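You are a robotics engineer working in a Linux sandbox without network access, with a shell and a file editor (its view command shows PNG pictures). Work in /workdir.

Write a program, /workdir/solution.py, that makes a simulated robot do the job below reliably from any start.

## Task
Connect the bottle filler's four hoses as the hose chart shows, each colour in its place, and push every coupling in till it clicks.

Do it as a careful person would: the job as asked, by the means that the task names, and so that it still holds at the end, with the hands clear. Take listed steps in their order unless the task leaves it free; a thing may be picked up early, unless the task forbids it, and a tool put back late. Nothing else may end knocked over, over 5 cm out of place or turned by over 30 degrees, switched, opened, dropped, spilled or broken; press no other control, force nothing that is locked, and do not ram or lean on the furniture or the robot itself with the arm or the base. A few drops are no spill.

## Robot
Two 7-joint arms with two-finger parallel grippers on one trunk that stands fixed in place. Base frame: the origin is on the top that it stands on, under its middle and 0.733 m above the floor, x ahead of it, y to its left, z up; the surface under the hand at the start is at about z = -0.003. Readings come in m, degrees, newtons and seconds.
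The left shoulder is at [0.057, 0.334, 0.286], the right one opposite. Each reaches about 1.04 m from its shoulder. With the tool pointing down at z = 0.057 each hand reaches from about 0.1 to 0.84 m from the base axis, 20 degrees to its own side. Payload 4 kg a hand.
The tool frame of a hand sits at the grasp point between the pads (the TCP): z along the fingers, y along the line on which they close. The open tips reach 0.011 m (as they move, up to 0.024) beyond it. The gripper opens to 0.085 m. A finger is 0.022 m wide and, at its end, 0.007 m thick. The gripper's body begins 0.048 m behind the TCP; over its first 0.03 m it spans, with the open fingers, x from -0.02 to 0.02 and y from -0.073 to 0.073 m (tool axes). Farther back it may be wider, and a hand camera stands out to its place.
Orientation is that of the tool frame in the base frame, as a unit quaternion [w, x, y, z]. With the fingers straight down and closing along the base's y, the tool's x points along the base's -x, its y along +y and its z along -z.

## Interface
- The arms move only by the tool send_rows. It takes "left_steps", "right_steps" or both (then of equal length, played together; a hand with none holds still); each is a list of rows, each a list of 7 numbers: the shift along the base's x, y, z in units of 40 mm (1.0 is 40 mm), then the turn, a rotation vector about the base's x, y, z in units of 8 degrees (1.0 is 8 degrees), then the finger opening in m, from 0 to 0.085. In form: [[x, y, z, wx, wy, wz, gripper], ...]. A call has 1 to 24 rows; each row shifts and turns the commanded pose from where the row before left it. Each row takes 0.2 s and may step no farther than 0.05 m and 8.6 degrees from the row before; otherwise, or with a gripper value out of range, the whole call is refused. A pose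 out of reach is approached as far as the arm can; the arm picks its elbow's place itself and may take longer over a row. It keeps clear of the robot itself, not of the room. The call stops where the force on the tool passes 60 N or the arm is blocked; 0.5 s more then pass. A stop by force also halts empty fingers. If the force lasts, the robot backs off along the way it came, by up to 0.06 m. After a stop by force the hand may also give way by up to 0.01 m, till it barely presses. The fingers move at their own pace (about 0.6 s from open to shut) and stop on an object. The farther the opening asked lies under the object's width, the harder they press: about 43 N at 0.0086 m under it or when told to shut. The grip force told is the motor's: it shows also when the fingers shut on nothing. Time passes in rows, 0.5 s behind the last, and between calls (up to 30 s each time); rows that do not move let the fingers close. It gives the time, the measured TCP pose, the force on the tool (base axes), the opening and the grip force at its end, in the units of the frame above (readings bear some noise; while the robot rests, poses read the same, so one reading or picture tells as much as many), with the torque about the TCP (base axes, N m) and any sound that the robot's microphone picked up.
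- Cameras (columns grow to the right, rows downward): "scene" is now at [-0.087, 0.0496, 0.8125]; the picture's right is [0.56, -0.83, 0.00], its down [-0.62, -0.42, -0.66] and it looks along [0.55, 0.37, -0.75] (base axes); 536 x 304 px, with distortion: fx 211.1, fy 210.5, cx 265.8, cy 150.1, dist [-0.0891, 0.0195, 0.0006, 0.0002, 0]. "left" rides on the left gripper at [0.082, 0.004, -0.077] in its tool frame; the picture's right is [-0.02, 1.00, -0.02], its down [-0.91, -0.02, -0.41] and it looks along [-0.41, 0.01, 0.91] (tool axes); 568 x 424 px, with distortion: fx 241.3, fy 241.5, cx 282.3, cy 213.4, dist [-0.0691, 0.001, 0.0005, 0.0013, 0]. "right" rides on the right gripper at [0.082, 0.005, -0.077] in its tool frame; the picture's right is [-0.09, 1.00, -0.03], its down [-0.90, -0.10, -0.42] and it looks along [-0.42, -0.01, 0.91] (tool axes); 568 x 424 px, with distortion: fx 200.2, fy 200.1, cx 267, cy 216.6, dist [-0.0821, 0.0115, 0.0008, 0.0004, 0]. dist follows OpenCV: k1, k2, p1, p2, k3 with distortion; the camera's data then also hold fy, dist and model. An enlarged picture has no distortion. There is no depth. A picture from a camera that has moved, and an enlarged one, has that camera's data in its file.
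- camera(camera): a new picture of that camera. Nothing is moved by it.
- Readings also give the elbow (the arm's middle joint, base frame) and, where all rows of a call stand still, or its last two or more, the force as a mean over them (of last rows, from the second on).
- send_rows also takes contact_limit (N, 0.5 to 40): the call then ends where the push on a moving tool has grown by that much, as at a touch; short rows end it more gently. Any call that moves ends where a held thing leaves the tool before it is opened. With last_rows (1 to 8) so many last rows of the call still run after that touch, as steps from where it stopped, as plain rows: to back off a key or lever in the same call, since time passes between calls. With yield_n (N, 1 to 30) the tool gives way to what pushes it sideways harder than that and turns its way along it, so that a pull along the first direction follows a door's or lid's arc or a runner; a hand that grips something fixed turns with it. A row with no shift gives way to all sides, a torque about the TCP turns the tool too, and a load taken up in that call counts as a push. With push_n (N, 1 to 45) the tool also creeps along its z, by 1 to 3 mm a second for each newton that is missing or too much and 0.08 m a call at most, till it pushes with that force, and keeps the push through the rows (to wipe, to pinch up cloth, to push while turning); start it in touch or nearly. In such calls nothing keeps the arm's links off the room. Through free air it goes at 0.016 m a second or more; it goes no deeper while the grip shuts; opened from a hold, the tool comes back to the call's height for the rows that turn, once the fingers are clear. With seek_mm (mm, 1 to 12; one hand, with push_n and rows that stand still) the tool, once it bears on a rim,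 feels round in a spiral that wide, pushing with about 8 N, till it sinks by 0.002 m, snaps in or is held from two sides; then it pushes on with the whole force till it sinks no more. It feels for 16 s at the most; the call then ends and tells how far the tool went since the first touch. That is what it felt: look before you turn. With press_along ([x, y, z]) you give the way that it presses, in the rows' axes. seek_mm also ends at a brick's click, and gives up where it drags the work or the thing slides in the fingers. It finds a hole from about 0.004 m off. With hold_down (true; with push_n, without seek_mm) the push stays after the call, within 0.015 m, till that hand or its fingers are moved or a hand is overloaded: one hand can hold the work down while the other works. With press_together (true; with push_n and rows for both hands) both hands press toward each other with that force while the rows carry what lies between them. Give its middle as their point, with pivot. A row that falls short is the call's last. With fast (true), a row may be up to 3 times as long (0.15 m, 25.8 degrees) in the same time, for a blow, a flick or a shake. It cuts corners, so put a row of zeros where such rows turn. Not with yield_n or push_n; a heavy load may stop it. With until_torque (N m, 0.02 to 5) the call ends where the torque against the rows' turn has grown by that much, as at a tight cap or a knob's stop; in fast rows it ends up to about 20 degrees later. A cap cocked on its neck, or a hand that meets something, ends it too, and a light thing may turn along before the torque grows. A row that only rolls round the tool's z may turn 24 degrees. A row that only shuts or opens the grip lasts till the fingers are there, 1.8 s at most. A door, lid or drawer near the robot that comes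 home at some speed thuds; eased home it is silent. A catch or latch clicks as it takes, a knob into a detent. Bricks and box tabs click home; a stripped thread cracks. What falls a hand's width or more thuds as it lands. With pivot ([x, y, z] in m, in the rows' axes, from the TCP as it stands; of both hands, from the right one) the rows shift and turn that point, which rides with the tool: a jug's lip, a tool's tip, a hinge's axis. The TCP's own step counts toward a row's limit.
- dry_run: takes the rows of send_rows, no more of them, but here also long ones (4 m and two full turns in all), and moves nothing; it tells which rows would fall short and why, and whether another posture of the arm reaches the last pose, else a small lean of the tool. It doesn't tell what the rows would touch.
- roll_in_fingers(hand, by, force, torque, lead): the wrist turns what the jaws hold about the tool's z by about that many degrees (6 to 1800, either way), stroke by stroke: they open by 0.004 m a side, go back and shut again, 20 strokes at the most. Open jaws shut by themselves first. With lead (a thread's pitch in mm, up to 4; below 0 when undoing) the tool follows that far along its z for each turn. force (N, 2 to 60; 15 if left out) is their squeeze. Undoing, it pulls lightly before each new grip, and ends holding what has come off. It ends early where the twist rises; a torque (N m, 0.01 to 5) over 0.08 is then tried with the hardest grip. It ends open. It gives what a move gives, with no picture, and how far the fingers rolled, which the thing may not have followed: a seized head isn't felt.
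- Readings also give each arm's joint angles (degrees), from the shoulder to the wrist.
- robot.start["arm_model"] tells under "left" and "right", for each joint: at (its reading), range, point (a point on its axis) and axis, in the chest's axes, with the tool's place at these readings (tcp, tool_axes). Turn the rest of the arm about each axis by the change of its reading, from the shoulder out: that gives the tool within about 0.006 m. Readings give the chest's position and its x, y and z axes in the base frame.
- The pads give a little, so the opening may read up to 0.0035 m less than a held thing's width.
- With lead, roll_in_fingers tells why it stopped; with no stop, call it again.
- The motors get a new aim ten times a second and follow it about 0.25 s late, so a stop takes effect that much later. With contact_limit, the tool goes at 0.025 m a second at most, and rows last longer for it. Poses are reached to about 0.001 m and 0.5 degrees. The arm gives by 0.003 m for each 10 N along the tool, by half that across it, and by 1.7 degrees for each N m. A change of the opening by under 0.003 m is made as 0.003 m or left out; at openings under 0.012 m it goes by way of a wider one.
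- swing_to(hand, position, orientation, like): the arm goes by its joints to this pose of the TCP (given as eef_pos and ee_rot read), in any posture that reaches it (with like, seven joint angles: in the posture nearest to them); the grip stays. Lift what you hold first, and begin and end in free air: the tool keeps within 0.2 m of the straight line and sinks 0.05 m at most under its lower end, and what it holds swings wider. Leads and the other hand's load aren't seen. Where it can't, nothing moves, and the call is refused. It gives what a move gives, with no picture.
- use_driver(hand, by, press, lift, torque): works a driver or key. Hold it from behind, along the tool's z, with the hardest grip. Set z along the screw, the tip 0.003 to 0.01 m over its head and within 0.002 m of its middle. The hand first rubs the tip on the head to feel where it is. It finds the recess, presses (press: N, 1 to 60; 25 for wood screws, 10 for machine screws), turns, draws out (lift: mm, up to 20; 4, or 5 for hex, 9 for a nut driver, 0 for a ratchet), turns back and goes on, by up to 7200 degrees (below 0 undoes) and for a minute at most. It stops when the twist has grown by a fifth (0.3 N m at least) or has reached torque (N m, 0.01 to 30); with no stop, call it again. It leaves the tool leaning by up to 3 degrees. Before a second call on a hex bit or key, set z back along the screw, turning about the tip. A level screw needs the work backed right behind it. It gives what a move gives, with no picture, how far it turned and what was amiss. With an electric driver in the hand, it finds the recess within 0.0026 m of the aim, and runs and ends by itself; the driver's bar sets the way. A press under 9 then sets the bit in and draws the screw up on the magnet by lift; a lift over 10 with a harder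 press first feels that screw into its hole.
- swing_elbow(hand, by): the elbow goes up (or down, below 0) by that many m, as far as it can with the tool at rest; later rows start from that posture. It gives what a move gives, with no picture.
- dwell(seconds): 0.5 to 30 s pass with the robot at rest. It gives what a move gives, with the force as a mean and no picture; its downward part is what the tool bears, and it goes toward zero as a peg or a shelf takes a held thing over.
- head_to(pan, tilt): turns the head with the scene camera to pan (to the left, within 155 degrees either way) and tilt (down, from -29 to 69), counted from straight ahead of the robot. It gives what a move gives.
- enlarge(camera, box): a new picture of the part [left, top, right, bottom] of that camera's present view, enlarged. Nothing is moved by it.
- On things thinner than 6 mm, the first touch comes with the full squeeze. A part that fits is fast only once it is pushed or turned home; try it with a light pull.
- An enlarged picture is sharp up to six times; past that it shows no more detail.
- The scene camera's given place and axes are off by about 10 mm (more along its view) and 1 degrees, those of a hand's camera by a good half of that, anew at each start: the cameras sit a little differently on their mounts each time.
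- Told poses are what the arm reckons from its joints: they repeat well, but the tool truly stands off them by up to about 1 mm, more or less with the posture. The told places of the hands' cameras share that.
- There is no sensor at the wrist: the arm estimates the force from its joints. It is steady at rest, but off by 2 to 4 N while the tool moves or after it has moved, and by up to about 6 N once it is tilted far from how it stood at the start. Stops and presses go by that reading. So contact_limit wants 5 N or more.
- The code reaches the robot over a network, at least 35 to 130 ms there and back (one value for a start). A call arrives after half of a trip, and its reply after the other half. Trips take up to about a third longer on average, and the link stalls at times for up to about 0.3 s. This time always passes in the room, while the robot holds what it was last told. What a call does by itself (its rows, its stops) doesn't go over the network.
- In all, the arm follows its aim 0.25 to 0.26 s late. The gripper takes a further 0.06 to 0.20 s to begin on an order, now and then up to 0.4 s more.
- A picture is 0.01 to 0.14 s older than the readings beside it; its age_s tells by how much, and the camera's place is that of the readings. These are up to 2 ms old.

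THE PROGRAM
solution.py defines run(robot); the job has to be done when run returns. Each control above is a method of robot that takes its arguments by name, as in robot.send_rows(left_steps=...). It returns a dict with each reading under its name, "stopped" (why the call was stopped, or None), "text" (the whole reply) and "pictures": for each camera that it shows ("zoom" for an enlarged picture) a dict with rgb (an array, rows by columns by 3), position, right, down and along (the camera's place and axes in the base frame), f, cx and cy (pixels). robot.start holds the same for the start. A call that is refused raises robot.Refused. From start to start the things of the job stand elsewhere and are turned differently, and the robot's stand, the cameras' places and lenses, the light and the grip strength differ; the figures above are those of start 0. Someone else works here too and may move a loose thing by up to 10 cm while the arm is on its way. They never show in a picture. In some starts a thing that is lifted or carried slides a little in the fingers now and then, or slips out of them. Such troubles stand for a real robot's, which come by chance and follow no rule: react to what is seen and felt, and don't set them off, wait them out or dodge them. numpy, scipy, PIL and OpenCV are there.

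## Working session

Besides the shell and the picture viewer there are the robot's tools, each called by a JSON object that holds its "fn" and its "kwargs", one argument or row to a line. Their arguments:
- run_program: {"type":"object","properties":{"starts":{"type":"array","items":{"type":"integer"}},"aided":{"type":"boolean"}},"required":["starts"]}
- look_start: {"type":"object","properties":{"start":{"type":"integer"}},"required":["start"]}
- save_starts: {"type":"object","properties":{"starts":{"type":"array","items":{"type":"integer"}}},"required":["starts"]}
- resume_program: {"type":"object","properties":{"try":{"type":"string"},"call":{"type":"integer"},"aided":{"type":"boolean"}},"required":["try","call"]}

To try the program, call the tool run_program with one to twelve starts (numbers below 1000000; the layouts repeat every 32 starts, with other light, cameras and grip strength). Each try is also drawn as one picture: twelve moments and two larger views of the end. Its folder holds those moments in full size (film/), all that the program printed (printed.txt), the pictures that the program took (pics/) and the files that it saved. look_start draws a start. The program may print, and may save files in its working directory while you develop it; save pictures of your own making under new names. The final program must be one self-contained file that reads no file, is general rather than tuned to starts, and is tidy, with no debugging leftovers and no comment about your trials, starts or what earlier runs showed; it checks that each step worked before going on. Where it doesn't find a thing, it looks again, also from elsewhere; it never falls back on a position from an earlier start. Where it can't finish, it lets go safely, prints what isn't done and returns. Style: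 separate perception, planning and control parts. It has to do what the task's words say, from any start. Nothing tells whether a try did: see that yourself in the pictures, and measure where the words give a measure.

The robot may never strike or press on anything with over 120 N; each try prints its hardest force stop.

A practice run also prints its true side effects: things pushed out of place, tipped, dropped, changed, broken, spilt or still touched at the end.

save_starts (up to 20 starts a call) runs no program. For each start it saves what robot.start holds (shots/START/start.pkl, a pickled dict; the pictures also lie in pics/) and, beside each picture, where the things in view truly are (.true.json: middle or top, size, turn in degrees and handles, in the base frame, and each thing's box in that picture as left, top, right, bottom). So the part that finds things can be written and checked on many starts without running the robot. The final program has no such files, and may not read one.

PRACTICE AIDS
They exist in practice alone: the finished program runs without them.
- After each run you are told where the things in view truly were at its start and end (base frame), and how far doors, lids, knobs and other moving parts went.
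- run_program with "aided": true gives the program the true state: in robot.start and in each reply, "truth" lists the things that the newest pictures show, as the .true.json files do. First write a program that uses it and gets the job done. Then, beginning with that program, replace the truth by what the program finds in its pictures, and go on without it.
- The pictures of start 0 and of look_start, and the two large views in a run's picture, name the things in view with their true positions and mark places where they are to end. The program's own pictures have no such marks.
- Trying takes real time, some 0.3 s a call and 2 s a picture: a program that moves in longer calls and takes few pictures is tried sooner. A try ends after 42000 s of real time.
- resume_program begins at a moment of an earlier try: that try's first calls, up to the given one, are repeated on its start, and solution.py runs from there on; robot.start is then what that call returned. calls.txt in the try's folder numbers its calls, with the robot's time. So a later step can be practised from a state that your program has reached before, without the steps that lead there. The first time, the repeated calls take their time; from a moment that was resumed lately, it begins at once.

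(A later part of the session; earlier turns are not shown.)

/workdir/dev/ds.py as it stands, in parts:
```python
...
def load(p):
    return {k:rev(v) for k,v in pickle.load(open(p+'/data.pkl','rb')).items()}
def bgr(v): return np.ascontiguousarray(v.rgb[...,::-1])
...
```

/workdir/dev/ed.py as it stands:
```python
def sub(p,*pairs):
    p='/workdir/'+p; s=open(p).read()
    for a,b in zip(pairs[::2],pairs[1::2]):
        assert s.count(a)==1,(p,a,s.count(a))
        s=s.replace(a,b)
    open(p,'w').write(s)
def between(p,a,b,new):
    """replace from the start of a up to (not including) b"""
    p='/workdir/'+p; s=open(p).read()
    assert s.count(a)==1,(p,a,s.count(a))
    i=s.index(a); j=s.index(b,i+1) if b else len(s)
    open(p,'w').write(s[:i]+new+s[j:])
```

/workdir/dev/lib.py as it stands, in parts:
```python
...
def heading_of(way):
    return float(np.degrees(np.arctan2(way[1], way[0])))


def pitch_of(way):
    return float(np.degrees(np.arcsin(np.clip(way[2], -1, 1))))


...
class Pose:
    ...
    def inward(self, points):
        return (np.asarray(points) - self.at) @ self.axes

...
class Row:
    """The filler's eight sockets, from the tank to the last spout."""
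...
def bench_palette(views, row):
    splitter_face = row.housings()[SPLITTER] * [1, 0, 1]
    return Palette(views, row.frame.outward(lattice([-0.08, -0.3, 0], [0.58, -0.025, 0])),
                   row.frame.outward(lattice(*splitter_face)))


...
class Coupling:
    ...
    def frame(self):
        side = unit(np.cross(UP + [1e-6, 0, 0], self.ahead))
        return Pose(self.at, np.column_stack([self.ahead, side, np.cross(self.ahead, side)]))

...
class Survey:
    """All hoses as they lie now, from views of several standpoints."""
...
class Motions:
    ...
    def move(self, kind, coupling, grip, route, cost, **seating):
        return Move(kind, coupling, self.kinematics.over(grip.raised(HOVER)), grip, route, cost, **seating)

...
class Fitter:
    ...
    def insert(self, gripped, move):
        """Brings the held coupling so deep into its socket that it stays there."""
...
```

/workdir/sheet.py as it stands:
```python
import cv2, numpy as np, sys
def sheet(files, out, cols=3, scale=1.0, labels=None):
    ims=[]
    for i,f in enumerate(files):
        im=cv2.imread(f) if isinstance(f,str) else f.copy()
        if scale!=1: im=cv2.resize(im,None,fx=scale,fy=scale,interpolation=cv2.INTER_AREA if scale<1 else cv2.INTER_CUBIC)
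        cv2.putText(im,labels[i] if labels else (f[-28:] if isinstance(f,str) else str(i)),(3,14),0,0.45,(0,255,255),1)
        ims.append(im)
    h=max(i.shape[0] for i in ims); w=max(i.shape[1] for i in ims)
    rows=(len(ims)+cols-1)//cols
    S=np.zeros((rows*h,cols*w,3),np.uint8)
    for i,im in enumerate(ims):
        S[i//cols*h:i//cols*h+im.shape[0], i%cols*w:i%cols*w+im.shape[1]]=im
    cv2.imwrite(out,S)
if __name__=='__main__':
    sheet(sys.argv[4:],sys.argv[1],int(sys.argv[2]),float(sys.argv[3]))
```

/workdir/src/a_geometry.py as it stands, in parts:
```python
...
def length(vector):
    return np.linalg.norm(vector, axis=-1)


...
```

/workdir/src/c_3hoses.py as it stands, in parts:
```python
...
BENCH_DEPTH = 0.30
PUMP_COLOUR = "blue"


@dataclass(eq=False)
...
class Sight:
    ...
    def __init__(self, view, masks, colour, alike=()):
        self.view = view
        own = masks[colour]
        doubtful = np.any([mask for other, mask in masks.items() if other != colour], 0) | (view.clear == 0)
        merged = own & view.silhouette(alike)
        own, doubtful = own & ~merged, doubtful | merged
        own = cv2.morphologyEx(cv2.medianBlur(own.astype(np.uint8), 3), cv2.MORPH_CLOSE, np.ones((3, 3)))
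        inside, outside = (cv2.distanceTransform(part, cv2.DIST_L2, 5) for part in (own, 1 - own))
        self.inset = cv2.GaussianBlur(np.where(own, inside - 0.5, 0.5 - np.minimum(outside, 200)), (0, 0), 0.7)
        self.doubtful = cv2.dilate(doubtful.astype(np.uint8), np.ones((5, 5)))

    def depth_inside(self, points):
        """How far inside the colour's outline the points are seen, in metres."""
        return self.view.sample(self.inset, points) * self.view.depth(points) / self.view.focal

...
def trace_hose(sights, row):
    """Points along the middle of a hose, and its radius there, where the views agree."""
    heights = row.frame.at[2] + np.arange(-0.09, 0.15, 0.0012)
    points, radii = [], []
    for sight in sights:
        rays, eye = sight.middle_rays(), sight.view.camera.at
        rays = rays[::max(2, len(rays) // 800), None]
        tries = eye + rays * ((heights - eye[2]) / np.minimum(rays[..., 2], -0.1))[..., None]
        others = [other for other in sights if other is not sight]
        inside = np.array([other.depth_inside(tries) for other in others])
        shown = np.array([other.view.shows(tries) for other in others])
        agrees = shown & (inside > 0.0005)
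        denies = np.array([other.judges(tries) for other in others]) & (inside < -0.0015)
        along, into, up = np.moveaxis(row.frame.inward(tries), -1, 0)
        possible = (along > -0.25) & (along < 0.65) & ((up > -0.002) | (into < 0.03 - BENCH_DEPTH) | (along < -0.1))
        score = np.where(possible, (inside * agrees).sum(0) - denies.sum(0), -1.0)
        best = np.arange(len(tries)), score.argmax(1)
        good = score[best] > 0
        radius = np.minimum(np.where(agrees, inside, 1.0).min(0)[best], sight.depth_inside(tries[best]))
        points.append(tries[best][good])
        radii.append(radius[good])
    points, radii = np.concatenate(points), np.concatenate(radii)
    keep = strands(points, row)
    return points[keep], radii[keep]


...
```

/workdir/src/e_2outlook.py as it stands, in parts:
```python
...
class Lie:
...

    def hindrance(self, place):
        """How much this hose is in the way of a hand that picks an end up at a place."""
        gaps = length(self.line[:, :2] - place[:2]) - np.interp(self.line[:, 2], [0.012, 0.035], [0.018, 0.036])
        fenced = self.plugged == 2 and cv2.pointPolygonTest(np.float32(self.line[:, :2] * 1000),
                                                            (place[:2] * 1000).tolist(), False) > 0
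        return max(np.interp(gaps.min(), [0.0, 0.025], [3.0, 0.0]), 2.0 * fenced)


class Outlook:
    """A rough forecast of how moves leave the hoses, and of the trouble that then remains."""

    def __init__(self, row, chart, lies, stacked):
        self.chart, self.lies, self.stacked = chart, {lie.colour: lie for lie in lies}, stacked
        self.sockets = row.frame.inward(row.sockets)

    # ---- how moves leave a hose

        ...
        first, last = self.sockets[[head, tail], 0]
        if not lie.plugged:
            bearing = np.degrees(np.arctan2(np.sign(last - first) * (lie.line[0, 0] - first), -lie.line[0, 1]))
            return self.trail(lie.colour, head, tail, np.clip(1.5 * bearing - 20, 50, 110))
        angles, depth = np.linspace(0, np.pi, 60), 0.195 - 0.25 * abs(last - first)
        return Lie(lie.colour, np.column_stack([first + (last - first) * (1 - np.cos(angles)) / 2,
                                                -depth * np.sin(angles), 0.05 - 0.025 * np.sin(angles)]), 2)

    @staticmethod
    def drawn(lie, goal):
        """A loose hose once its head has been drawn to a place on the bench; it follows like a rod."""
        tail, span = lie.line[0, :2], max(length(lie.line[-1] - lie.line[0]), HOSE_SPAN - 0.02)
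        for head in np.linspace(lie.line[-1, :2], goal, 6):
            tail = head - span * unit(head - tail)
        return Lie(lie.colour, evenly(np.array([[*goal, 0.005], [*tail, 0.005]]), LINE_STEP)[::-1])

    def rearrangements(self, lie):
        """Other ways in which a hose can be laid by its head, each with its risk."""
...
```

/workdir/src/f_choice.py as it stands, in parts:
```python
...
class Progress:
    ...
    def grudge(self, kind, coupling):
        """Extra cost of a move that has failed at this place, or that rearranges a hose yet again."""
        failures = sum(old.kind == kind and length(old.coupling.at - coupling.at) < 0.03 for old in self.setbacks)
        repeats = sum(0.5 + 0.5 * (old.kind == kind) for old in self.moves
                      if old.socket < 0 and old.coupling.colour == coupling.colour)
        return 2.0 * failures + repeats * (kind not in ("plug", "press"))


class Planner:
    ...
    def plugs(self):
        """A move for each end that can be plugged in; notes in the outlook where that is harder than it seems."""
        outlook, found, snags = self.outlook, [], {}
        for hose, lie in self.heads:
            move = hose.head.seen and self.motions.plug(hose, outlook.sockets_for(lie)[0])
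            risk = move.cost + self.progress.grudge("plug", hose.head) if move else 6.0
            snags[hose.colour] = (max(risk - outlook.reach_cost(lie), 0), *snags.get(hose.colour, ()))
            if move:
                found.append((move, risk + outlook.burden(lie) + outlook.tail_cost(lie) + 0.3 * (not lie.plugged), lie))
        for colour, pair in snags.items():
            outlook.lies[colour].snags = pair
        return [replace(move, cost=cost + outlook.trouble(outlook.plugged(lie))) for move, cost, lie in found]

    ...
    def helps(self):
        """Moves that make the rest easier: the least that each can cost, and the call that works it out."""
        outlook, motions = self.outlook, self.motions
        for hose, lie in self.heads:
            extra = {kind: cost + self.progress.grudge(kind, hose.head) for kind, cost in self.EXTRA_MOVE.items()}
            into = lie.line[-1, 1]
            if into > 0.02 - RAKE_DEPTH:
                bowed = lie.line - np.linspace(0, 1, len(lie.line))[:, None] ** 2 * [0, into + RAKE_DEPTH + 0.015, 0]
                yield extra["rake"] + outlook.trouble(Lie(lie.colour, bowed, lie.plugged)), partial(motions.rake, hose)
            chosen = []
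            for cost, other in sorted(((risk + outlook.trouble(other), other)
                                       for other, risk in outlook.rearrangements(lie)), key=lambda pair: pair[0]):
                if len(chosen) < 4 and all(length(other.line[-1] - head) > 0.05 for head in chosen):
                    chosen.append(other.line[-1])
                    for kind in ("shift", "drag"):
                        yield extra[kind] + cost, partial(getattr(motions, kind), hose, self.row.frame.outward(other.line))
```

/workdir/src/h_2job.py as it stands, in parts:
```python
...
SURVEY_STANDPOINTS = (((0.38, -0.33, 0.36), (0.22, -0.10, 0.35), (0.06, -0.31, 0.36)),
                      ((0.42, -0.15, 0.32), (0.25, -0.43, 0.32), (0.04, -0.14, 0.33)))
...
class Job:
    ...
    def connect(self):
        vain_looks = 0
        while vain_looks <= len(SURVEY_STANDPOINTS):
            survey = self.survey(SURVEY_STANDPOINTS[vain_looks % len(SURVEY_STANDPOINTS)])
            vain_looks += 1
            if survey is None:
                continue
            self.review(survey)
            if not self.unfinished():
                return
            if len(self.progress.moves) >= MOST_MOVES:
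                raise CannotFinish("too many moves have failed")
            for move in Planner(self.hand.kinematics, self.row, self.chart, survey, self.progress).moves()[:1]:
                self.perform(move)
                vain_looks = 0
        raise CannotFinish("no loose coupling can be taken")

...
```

```bash
cd /workdir/dev && cat > ../tmp/t.py <<'EOF'
import sys; sys.path.insert(0,'/workdir/dev')
from ds import *
import lib
D=load('/workdir/runs/021_start16'); row=Row(D['sockets']); V=D['surveys']
old=lib.fit_coupling
def f(g,*a,**k):
    r=old(g,*a,**k)
    if g.colour=='yellow': print(row.frame.inward(g.at),round(heading_of(g.ahead)),round(pitch_of(g.ahead)),'->',row.frame.inward(r[0].at),round(heading_of(r[0].ahead)),round(pitch_of(r[0].ahead)),round(r[1],2))
    return r
lib.fit_coupling=f
S=Survey(V[2],bench_palette(V[0],row),row)
P=row.frame.inward(S.points['yellow']); print(len(P),P.min(0),P.max(0))
ims=[]
for s in S.sights['yellow']:
    im=bgr(s.view).copy(); im[s.inset>0]=(255,0,255); ims.append(cv2.resize(im[::-1,::-1],None,fx=.5,fy=.5))
sheet(ims,'/workdir/tmp/b.png',3,1.0,['a','b','c'])
EOF
python3 ../tmp/t.py; cat ../src/c_2chart.py | head -60
```

```text
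[ 0.0539 -0.2432  0.0087] 180 0 -> [ 0.0501 -0.243   0.0085] 178 1 0.99
[ 0.0501 -0.243   0.0085] 178 1 -> [ 0.0501 -0.243   0.0085] 178 1 0.99
[ 0.3832 -0.1566  0.0089] 0 0 -> [ 0.3883 -0.1564  0.0081] 2 1 0.96
[ 0.3883 -0.1564  0.0081] 2 1 -> [ 0.3883 -0.1564  0.0081] 2 1 0.96
234 [ 0.0453 -0.2455  0.0012] [ 0.3964 -0.1539  0.0168]
# ======================================================================================
# Perception: colours and the hose chart
# ======================================================================================

COLOURS = ("red", "blue", "yellow", "green")
# Where each colour lies from a pale ground, as (log red/green, log blue/green).
TINTS = np.array([[1.0, 0.1], [-0.7, 0.7], [0.15, -1.1], [-0.8, -0.35]])


def chroma_of(view):
    logs = np.log(cv2.GaussianBlur(view.rgb.astype(np.float32), (0, 0), 0.8) + 6)
    return logs[..., [0, 2]] - logs[..., [1]]


def chroma_within(views, patch):
    return np.concatenate([chroma_of(view)[view.silhouette([patch]) & (view.clear > 0)] for view in views])


class Palette:
    """The four hose colours as one camera sees them on one ground in this light."""

    def __init__(self, views, ground_patch, grey_patch):
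        samples = chroma_within(views, ground_patch)
        self.ground = np.median(samples, 0)
        self.grey = np.median(chroma_within(views, grey_patch), 0)
        self.tints = self.ground + TINTS
        offsets = samples - self.ground
        for number, way in enumerate(unit(TINTS)):
            alike = offsets[(offsets @ way > 0.45) & (unit(offsets) @ way > 0.92)]
            if len(alike) > 60:
                purest = alike[alike @ way >= np.median(alike @ way)]
                self.tints[number] = self.ground + np.median(purest, 0)

    def masks(self, view):
        chroma = chroma_of(view)

        def share_from(origin):
            ways = self.tints - origin
            return (chroma - origin) @ np.float32(ways.T / length(ways) ** 2)

        shares = share_from(self.ground)
        is_tint = (shares > 0.3) & (shares == shares.max(-1, keepdims=True)) & (share_from(self.grey) > 0.4)
        return {colour: is_tint[..., number] & (view.clear > 0) for number, colour in enumerate(COLOURS)}


def bench_palette(views, row):
    splitter_face = row.housings()[SPLITTER] * [1, 0, 1]
    return Palette(views, row.frame.outward(lattice([-0.08, -0.3, 0], [0.58, -0.025, 0])),
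                   row.frame.outward(lattice(*splitter_face)))


def chart_patch(row):
    """Points of the space behind the filler in which its chart stands."""
    return row.frame.outward(lattice([-0.03, 0.27, 0.11], [0.52, 0.28, 0.36], 4))


def read_chart(view, row):
    """The colour that the chart gives to each socket, in the row's order; None if unclear.

    A line drawn along the chart just under the housings cuts each hose twice, in the
```

View /workdir/tmp/b.png

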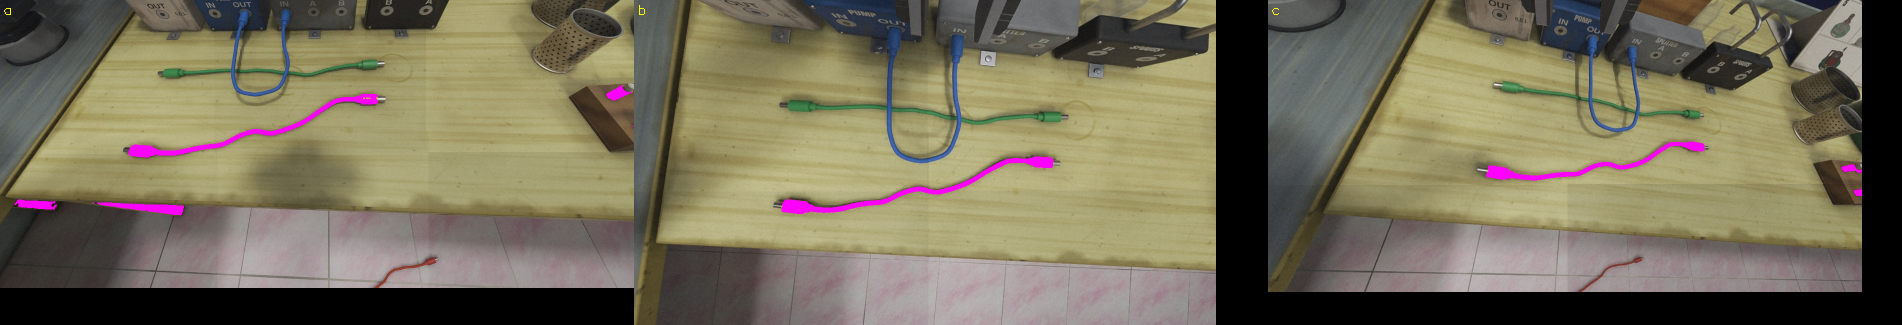

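```bash
cd /workdir && cat > tmp/e.py <<'EOF'
import sys; sys.path.insert(0,'/workdir/dev')
from ed import *
H='src/c_3hoses.py'; O='src/e_2outlook.py'; C='src/f_choice.py'; J='src/h_2job.py'
sub(H,'''        inside, outside = (cv2.dist''','''        _, gaps, sizes, _ = cv2.connectedComponentsWithStats(1 - own, connectivity=4)
        own[sizes[gaps, cv2.CC_STAT_AREA] < LARGEST_GLINT] = 1
        inside, outside = (cv2.dist''','PUMP_COLOUR = "blue"\n','PUMP_COLOUR = "blue"\nLARGEST_GLINT = 200\n',
'''        radius = np.minimum(np.where(agrees, inside, 1.0).min(0)[best], sight.depth_inside(tries[best]))
''','''        radius = np.minimum((inside * agrees).max(0)[best], sight.depth_inside(tries[best]))
''')
between(O,'    def hindrance(','class Outlook','''    def fences(self, place):
        return self.plugged == 2 and cv2.pointPolygonTest(np.float32(self.line[:, :2] * 1000),
                                                          (place[:2] * 1000).tolist(), False) > 0

    def hindrance(self, place):
        """How much this hose is in the way of a hand that picks an end up at a place."""
        gaps = length(self.line[:, :2] - place[:2]) - np.interp(self.line[:, 2], [0.012, 0.035], [0.018, 0.036])
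        return max(np.interp(gaps.min(), [0.0, 0.025], [3.0, 0.0]), 2.0 * self.fences(place))


''')
sub(O,'''    @staticmethod
    def site_cost''','''    def tangle_cost(self, lie):
        """Cost of lifting a head out of a loop, which winds the two hoses round each other."""
        return 1.5 * sum(other.fences(lie.line[-1]) for other in self.lies.values())

    @staticmethod
    def site_cost''')
sub(C,'risk = move.cost + self.progress.grudge("plug", hose.head) if move else 6.0','risk = move.cost + outlook.tangle_cost(lie) + self.progress.grudge("plug", hose.head) if move else 6.0',
'''            into = lie.line[-1, 1]
''','''            extra["shift"] += 2 * outlook.tangle_cost(lie)
            into = lie.line[-1, 1]
''')
sub(J,'SURVEY_STANDPOINTS[vain_looks % len(SURVEY_STANDPOINTS)]','SURVEY_STANDPOINTS[(vain_looks + len(self.progress.setbacks)) % len(SURVEY_STANDPOINTS)]')
EOF
python3 tmp/e.py && ./build.sh dev/hooks.py && cd dev && cat > grasps.py <<'EOF'
import re,glob,sys
for pat in sys.argv[1:]:
  for f in sorted(glob.glob(f'/workdir/runs/{pat}/log.txt')):
    for b in re.split(r'\n(?=S\d+ )',open(f).read())[1:]:
        m=re.search(r'  plan (.*?)( \||\n)',b)
        if not m: continue
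        bad='=> FAIL' in b and not m[1].startswith('press')
        w=re.search(r'shut (\S+) of (\S+)',b); g=re.search(r' g(\d+\.\d) t(\S+) r(-?\d+)',m[1])
        if g and (bad or float(g[1])>1.0 or (w and not m[1].startswith('drag') and float(w[1])/float(w[2])<0.86)):
            t=re.search(r'touch short (\S+)',b); c=re.search(r'close \d+ (m\S+)',b); n=re.findall(r'nose \d+ (\S+)',b)
            print(f.split('/')[-2].replace('start',''),b.split()[0],'FAIL' if bad else 'ok  ',m[1][:60],c and c[1],t and 'short'+t[1],w and w[1]+'/'+w[2],n or '')
EOF
python3 grasps.py '017*' '02[01]*'; df -h /workdir | tail -1; du -sh ../runs
```

```text
1979 solution.py
017_0 S8 FAIL shift yellow(25,-10,1)>-1 c6.5 g1.4 t25 r-7/-7 m1.00 short5.2 None 
017_0 S14 FAIL shift yellow(25,-9,1)>-1 c6.4 g1.5 t17 r0/0 m1.00 short4.7 None 
017_0 S15 ok   shift yellow(26,-8,1)>-1 c7.2 g1.4 t32 r-7/-7 m1.00 short2.3 16.5/17.1 
017_1 S2 ok   plug blue(9,-21,1)>2 c3.3 g1.8 t17 r-21/0 m1.00 None 15.1/16.4 ['-1.2']
017_5 S9 FAIL shift green(1,-8,1)>-1 c7.1 g1.2 t32 r0/0 m0.63 short14.0 None 
017_5 S11 FAIL shift yellow(24,-13,1)>-1 c9.5 g3.0 t8 r21/21 m1.00 short2.1 0.0/15.2 
017_5 S12 FAIL shift green(-1,-14,1)>-1 c9.4 g1.5 t25 r0/0 m0.87 short15.1 None 
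017_5 S13 FAIL plug yellow(23,-14,1)>4 c11.2 g4.1 t17 r7/0 m0.92 short6.1 None 
017_5 S14 FAIL plug green(34,-12,1)>6 c10.8 g5.5 t25 r0/-6 m1.00 short5.1 None 
017_5 S15 ok   shift green(34,-12,1)>-1 c10.7 g4.6 t25 r-7/-7 m1.00 None 14.8/15.2 
017_6 S8 FAIL plug blue(42,-9,1)>3 c5.1 g1.0 t32 r0/0 m0.76 short11.5 None 
017_6 S9 FAIL plug blue(43,-11,2)>3 c5.4 g1.1 t25 r-7/0 m0.74 None 0.0/16.8 
017_6 S10 FAIL shift blue(43,-11,2)>-1 c7.7 g0.9 t25 r0/0 m0.68 None 0.0/16.8 
017_6 S11 FAIL shift blue(44,-11,1)>-1 c10.4 g3.9 t25 r-14/-14 m0.62 short1.0 15.6/16.8 
017_6 S12 FAIL plug blue(43,-15,1)>3 c5.2 g1.0 t25 r7/0 m1.00 None 15.6/16.8 
017_6 S13 FAIL plug blue(42,-10,2)>3 c5.4 g1.5 t25 r0/0 m0.71 None 13.3/16.8 
017_6 S14 FAIL plug blue(42,-11,2)>3 c8.8 g4.6 t32 r-21/0 m0.66 short15.7 None 
017_6 S15 FAIL shift blue(43,-11,2)>-1 c7.6 g1.1 t25 r0/0 m0.90 None 0.0/16.8 
017_6 S16 FAIL plug blue(43,-11,2)>3 c5.4 g1.5 t25 r0/0 m0.96 None 0.0/16.8 
017_6 S17 FAIL shift blue(44,-11,1)>-1 c11.9 g5.5 t32 r-14/-14 m0.74 None 4.8/16.8 
020_15 S6 ok   plug yellow(39,-11,1)>7 c9.7 g1.3 t17 r-14/-18 m1.00 short1.2 16.0/16.7 ['0.4']
020_15 S8 ok   plug yellow(24,-16,1)>4 c8.2 g2.2 t32 r0/0 m1.00 short1.0 16.4/16.7 ['-0.6']
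020_8 S2 ok   plug blue(17,-16,1)>2 c3.4 g1.6 t17 r-14/0 m1.00 None 16.0/16.5 ['-1.8']
020_8 S6 ok   drag green(21,-16,1)>-1 c6.0 g1.2 t17 r21/21 None None 4.8/16.5 
021_1 S10 ok   plug blue(39,-22,1)>3 c2.8 g2.8 t17 r-14/0 m1.00 None 16.0/16.4 ['-1.2']
021_16 S6 FAIL plug yellow(44,-34,-2)>4 c2.7 g0.0 t25 r0/0 m0.46 None None 
021_16 S7 FAIL plug yellow(44,-34,-2)>4 c2.7 g0.0 t25 r0/0 m0.49 None None 
021_17 S10 ok   plug yellow(47,-23,1)>7 c6.3 g1.1 t17 r7/-24 m1.00 None 14.3/15.9 ['0.2']
021_18 S7 ok   shift yellow(27,-23,1)>-1 c2.8 g1.5 t8 r21/21 m1.00 None 14.7/16.4 
021_20 S17 FAIL shift green(19,-13,1)>-1 c9.5 g5.9 t8 r0/0 m1.00 short3.2 None 
021_20 S19 FAIL plug green(21,-16,2)>5 c10.8 g6.5 t25 r-7/0 m0.60 None None 
021_21 S5 FAIL shift yellow(7,-11,1)>-1 c7.1 g0.4 t17 r-7/-7 m1.00 short3.9 14.7/15.3 
021_21 S7 FAIL shift green(18,-19,1)>-1 c4.2 g1.8 t8 r-21/-21 m1.00 None 0.0/15.3 
021_23 S12 ok   plug green(45,-16,1)>6 c6.0 g1.5 t25 r7/-12 m1.00 short1.1 14.8/15.3 ['0.6']
021_29 S4 ok   plug red(26,-16,1)>1 c6.0 g1.3 t17 r0/0 m1.00 None 14.3/15.8 ['-2.6']
021_29 S7 ok   shift yellow(26,-14,1)>-1 c3.6 g2.3 t17 r21/21 m1.00 None 15.2/15.8 
021_6 S5 FAIL shift blue(43,-11,1)>-1 c4.5 g0.8 t17 r-14/-14 m0.85 short1.0 15.6/16.8 
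021_6 S6 ok   plug blue(42,-19,1)>3 c2.2 g2.0 t25 r0/0 m1.00 None 15.6/16.8 ['-1.0']
021_7 S15 FAIL shift yellow(28,-22,1)>-1 c4.4 g2.6 t8 r21/21 m0.97 short1.8 11.5/15.4 
021_7 S19 FAIL plug green(29,-24,1)>6 c8.1 g6.0 t17 r14/-18 m0.92 short7.9 None 
/dev/vda        252G  4.7G   77G   6% /
3.2G	../runs
```

```bash
cd /workdir && wc -l src/*.py && ls dev runs* 2>/dev/null | head -80
```

```text
  121 src/a_geometry.py
   73 src/b_view.py
  142 src/c_1sockets.py
   83 src/c_2chart.py
  307 src/c_3hoses.py
   82 src/d_kinematics.py
  102 src/e_1space.py
  165 src/e_2outlook.py
  246 src/e_3moves.py
   82 src/f_choice.py
  153 src/g_control.py
   83 src/h_1setup.py
  237 src/h_2job.py
 1876 total
dev:
__pycache__
base0.py
clicks.py
closes.py
collect.py
ds.py
ed.py
grasps.py
hooks.py
jac0.py
kin0.py
layouts.py
lg.sh
lib.py
multi.py
plans.py
resume.py
sum.sh
surv.py
tri0.py

runs:
002_start1
004_start0
006_start0
007_start0
008_start0
009_start0
010_start0
010_start32
010_start64
011_start0
011_start32
012_start128
012_start32
012_start64
012_start96
013_start128
013_start150
013_start157
014_start161
014_start162
014_start179
014_start189
015_start163
015_start165
015_start167
015_start169
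015_start171
015_start175
015_start177
015_start178
015_start183
015_start184
015_start188
015_start190
016_start0
016_start171
017_start0
017_start1
017_start2
017_start3
017_start4
017_start5
017_start6
017_start7
018_start0
019_start0
020_start10
020_start11
020_start12
020_start13
020_start14
020_start15
020_start8
020_start9
021_start1
021_start16
021_start17
```

```bash
cd /workdir && cat src/e_1space.py src/e_2outlook.py
```

```text
# ======================================================================================
# Planning: room for the hand
# ======================================================================================

def tip_reach(opening):
    """How far the finger tips stand beyond the TCP."""
    return 0.024 - 0.013 * (opening / 0.085) ** 2.5


def finger_boxes(opening):
    """Both fingers as stacks of boxes (low corner, high corner) in the tool frame."""
    tip, inner = tip_reach(max(opening, 0.0)), opening / 2
    knuckle = 0.064 + 0.2 * inner
    # From the tip backward: the end of each step, its half width and its outer face.
    steps = [(0.012, 0.011, inner + 0.008), (0.026, 0.011, inner + 0.013),
             (0.040, 0.012, inner + 0.019), (0.056, 0.019, inner + 0.036),
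             (0.072, 0.020, (inner + 0.040 + knuckle) / 2), (0.105, 0.022, knuckle)]
    boxes, start = [], 0.0
    for end, half, outer in steps:
        boxes += [[[-half, inner, tip - end], [half, outer, tip - start]],
                  [[-half, -outer, tip - end], [half, -inner, tip - start]]]
        start = end
    return np.array(boxes)


PALM_BOXES = np.array([[[-0.02, -0.04, -0.085], [0.02, 0.04, -0.048]],
                       [[-0.062, -0.046, -0.20], [0.08, 0.046, -0.08]],
                       [[0.07, -0.02, -0.11], [0.107, 0.026, -0.068]]])


def distance_to_boxes(points, boxes):
    """Each point's distance to the nearest of the boxes; negative inside."""
    beyond = np.maximum(boxes[:, 0] - points[..., None, :], points[..., None, :] - boxes[:, 1])
    return (length(np.maximum(beyond, 0)) + np.minimum(beyond.max(-1), 0)).min(-1)


@lru_cache(maxsize=None)
def hand_points(opening):
    return np.concatenate([lattice(*box) for box in finger_boxes(opening)]
                          + [lattice(*box, 5) for box in PALM_BOXES])


class Space:
    """What the hand has to keep clear of: the filler, the neighbouring workplace and the hoses."""

    def __init__(self, row, survey, filled):
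        self.row = row
        housings = row.housings()
        feet = housings.mean(1, keepdims=True) * [1, 0, 0] + [[-0.011, -0.022, 0], [0.011, 0, 0.003]]
        superstructure = [[-0.06, 0.012, 0], [0.55, 0.4, 0.19]]
        neighbours = [[0.59, -0.3, 0], [1.0, 0.4, 0.13]]
        plugs = [place + [[-0.009, -0.036, -0.009], [0.009, 0, 0.009]]
                 for place in row.frame.inward(row.sockets)[sorted(filled)]]
        self.fixtures = np.array([*housings, *feet, superstructure, neighbours, *plugs])

        points, radii, owners = [], [], []
        for colour in COLOURS:
            points += list(survey.points[colour])
            radii += list(survey.radii[colour])
            for coupling in survey.couplings:
                if coupling.colour == colour:
                    points += [coupling.at + row.scale * place * coupling.ahead
                               for place in (-0.008, 0.0, 0.008, 0.018, 0.025)]
                    radii += [row.scale * BARREL_RADIUS] * 3 + [0.004] * 2
            owners += [colour] * (len(points) - len(owners))
        self.points, self.radii = np.reshape(points, (-1, 3)), np.array(radii)
        self.owners = np.array(owners, dtype=str)
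        self.places = row.frame.inward(self.points)
        self.lying = self.places[:, 2] < 0.02

    def clearance(self, poses, opening):
        """The least distance between the hand and anything fixed."""
        points = np.array([pose.outward(hand_points(opening)) for pose in poses])
        return distance_to_boxes(self.row.frame.inward(points), self.fixtures).min()

    def intrusion(self, poses, opening, among, extra_boxes=()):
        """How deep the hand goes into hoses that lie on the bench, and into raised ones."""
        boxes = np.array([*finger_boxes(opening), *PALM_BOXES, *extra_boxes])
        local = np.array([pose.inward(self.points[among]) for pose in poses])
        depth = self.radii[among] + 0.001 - distance_to_boxes(local, boxes).min(0)
        return depth[self.lying[among]].max(initial=0), depth[~self.lying[among]].max(initial=0)


def viewpoint(hand, row, standpoint, region):
    """The tool pose that shows the most of a region from near a standpoint in the row's frame."""
    wanted = row.frame.outward(standpoint)
    homeward = unit((hand.kinematics.shoulder - wanted) * [1, 1, 0])
    poses, costs = [], []
    for heading, tilt, roll, retreat in itertools.product(
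            (70, 90, 110), range(-25, 67, 7), range(-30, 21, 10), (-0.05, 0.0, 0.05, 0.1, 0.16)):
        axes = row.frame.axes @ tool_axes(direction(heading), tilt, roll)
        pose = Pose(wanted + retreat * homeward - axes @ hand.mount.at, axes)
        local = pose.carry(hand.mount).inward(region)
        slopes = local[:, :2] / np.maximum(local[:, 2:], 0.01)
        above_fingers = [hand.field[1, 0], 0.22]
        shown = ((slopes > hand.field[0]) & (slopes < above_fingers)).all(1).mean()
        poses.append(pose)
        costs.append(3 * abs(retreat) - shown + 0.05 * np.ptp(slopes, axis=0).prod())
    cramped = np.maximum(18 - hand.kinematics.room(poses, least_bend=1), 0)
    return poses[np.argmin(np.array(costs) + 0.05 * cramped)]


# ======================================================================================
# Planning: the trouble ahead
# ======================================================================================
# Costs are in one loose unit throughout: 1.5 is an extra move, 3 means that trouble is likely.

@dataclass(eq=False)
class Lie:
    """How a hose lies: places in the row's frame from its tail to its head, the end to be handled.

    `plugged` counts the ends in sockets, the tail first; `snags` are known extra costs of taking either end.
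    """
    colour: str
    line: np.ndarray
    plugged: int = 0
    snags: tuple = (0.0, 0.0)

    def reversed(self):
        return replace(self, line=self.line[::-1], snags=self.snags[::-1])

    def crosses(self, other):
        return length(self.line[:, None, :2] - other.line[:, :2]).min() < CROSSING

    def fences(self, place):
        return self.plugged == 2 and cv2.pointPolygonTest(np.float32(self.line[:, :2] * 1000),
                                                          (place[:2] * 1000).tolist(), False) > 0

    def hindrance(self, place):
        """How much this hose is in the way of a hand that picks an end up at a place."""
        gaps = length(self.line[:, :2] - place[:2]) - np.interp(self.line[:, 2], [0.012, 0.035], [0.018, 0.036])
        return max(np.interp(gaps.min(), [0.0, 0.025], [3.0, 0.0]), 2.0 * self.fences(place))


class Outlook:
    """A rough forecast of how moves leave the hoses, and of the trouble that then remains."""

    def __init__(self, row, chart, lies, stacked):
        self.chart, self.lies, self.stacked = chart, {lie.colour: lie for lie in lies}, stacked
        self.sockets = row.frame.inward(row.sockets)

    # ---- how moves leave a hose

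    def sockets_for(self, lie):
        """The sockets of a hose's head and tail; each end takes its own side, which makes a plain loop."""
        low, high = (socket for socket, due in enumerate(self.chart) if due == lie.colour)
        if lie.plugged:
            leads_up = lie.line[0, 0] < self.sockets[[low, high], 0].mean()
        else:
            leads_up = lie.line[-1, 0] > lie.line[-12, 0]
        return (high, low) if leads_up else (low, high)

    def trail(self, colour, anchor, other, bend):
        """A hose that runs from one socket in an arc toward the side of its other one."""
        ways = np.arange(0, HOSE_SPAN, LINE_STEP)
        angles = np.radians(bend) * np.sign(other - anchor) * (1 - (1 - ways / HOSE_SPAN) ** 2)
        places = self.sockets[anchor, :2] + LINE_STEP * np.column_stack([np.sin(angles), -np.cos(angles)]).cumsum(0)
        return Lie(colour, np.column_stack([places, np.interp(ways, [0.06, 0.27], [0.05, 0.005])]), 1)

    def plugged(self, lie):
        """A hose once its head is in."""
        head, tail = self.sockets_for(lie)
        first, last = self.sockets[[head, tail], 0]
        if not lie.plugged:
            bearing = np.degrees(np.arctan2(np.sign(last - first) * (lie.line[0, 0] - first), -lie.line[0, 1]))
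            return self.trail(lie.colour, head, tail, np.clip(1.5 * bearing - 20, 50, 110))
        angles, depth = np.linspace(0, np.pi, 60), 0.195 - 0.25 * abs(last - first)
        return Lie(lie.colour, np.column_stack([first + (last - first) * (1 - np.cos(angles)) / 2,
                                                -depth * np.sin(angles), 0.05 - 0.025 * np.sin(angles)]), 2)

    @staticmethod
    def drawn(lie, goal):
        """A loose hose once its head has been drawn to a place on the bench; it follows like a rod."""
        tail, span = lie.line[0, :2], max(length(lie.line[-1] - lie.line[0]), HOSE_SPAN - 0.02)
        for head in np.linspace(lie.line[-1, :2], goal, 6):
            tail = head - span * unit(head - tail)
        return Lie(lie.colour, evenly(np.array([[*goal, 0.005], [*tail, 0.005]]), LINE_STEP)[::-1])

    def rearrangements(self, lie):
        """Other ways in which a hose can be laid by its head, each with its risk."""
        if lie.plugged:
            head, tail = self.sockets_for(lie)
            others = [self.trail(lie.colour, tail, head, bend) for bend in range(48, 105, 7)]
        else:
            others = [self.drawn(lie, goal) for goal in itertools.product(np.arange(-0.06, 0.55, 0.04),
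                                                                          np.arange(-0.26, -0.07, 0.045))]
        for other in others:
            travel, tail = length(other.line[-1] - lie.line[-1]), other.line[0]
            pushed = max((lie.line[0] - tail) @ unit(other.line[-1] - tail), 0)
            astray = length(tail[:2] - np.clip(tail[:2], [-0.06, -0.25], [0.52, -0.03])) * (pushed > 0.02)
            if travel > 0.05:
                yield other, 1.5 * travel + 8 * pushed + 100 * astray + 0.4 * self.burden(lie)

    # ---- the trouble with them

    def lies_on(self, upper, lower, moved=None):
        was_above, was_below = (pair in self.stacked for pair in itertools.permutations((upper.colour, lower.colour)))
        if moved not in (upper, lower):
            return was_above
        return (was_above or (upper is moved and not was_below)) and upper.crosses(lower)

    @staticmethod
    def weight(upper):
        """Cost of lifting a hose from under this one, which may be threaded into its loop or swept off the bench."""
        return 2.5 + 4.0 * (not upper.plugged and upper.line[:, 1].min() < 0.025 - BENCH_DEPTH)

    def burden(self, lie):
        return sum(self.weight(upper) for upper in self.lies.values() if upper.plugged < 2 and self.lies_on(upper, lie))

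    def tangle_cost(self, lie):
        """Cost of lifting a head out of a loop, which winds the two hoses round each other."""
        return 1.5 * sum(other.fences(lie.line[-1]) for other in self.lies.values())

    @staticmethod
    def site_cost(place):
        """How hard an end is to pick up close to the housings or far out."""
        return np.interp(place[1], [-0.075, -0.045], [0, 3]) + 60 * max(abs(place[0] - 0.24) - 0.3, 0)

    def reach_cost(self, lie):
        """The rough cost of picking a hose's head up as things lie now."""
        return self.site_cost(lie.line[-1]) + sum(other.hindrance(lie.line[-1]) for other in self.lies.values()
                                                  if other.colour != lie.colour)

    def tail_cost(self, lie):
        """Cost of a loose hose's tail hanging behind the housings, or ending far out once the head is in."""
        if lie.plugged:
            return 0.0
        rest = self.trail(lie.colour, *self.sockets_for(lie), 70).line[-1, 0]
        return 45 * max(abs(rest - 0.25) - 0.21, 0) + 100 * max(lie.line[:, 1].max(), 0)

    @lru_cache(maxsize=64)
    def ways(self, lie):
        """The ways to finish a hose: their own costs, and the places where its ends are picked up, with weights."""
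        found = []
        for led in [lie] if lie.plugged else [lie, lie.reversed()]:
            spots = [(led.line[-1], 1.0)] + ([] if led.plugged else [(self.plugged(led).line[-1], 0.45)])
            found.append((led.snags[-1] + self.site_cost(led.line[-1]) + self.tail_cost(led), spots))
        return found

    @lru_cache(maxsize=64)
    def finished(self, lie):
        return lie if lie.plugged == 2 else self.finished(self.plugged(lie))

    @lru_cache(maxsize=256)
    def clashes(self, lie, other):
        """For each way to finish a hose, how much another hose hinders it."""
        return np.array([sum(weight * other.hindrance(place) for place, weight in spots) for _, spots in self.ways(lie)])

    def trouble(self, moved=None):
        """The cost of finishing all hoses in the best order, with one of them moved."""
        lies = [moved if moved and moved.colour == colour else lie for colour, lie in self.lies.items()]
        waiting = [lie for lie in lies if lie.plugged < 2]
        burdens = {(upper, lower): self.weight(upper) * (2 - lower.plugged) * self.lies_on(upper, lower, moved)
                   for upper, lower in itertools.permutations(waiting, 2)}

        @lru_cache(maxsize=None)
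        def least(left):
            return min((cost(lie, left) + least(left - {lie}) for lie in left), default=0.0)

        def cost(lie, left):
            hindered = sum(self.clashes(lie, other) + burdens[other, lie] if other in left
                           else self.clashes(lie, self.finished(other)) for other in lies if other is not lie)
            return np.min(np.array([own for own, _ in self.ways(lie)]) + hindered)

        return least(frozenset(waiting))
```

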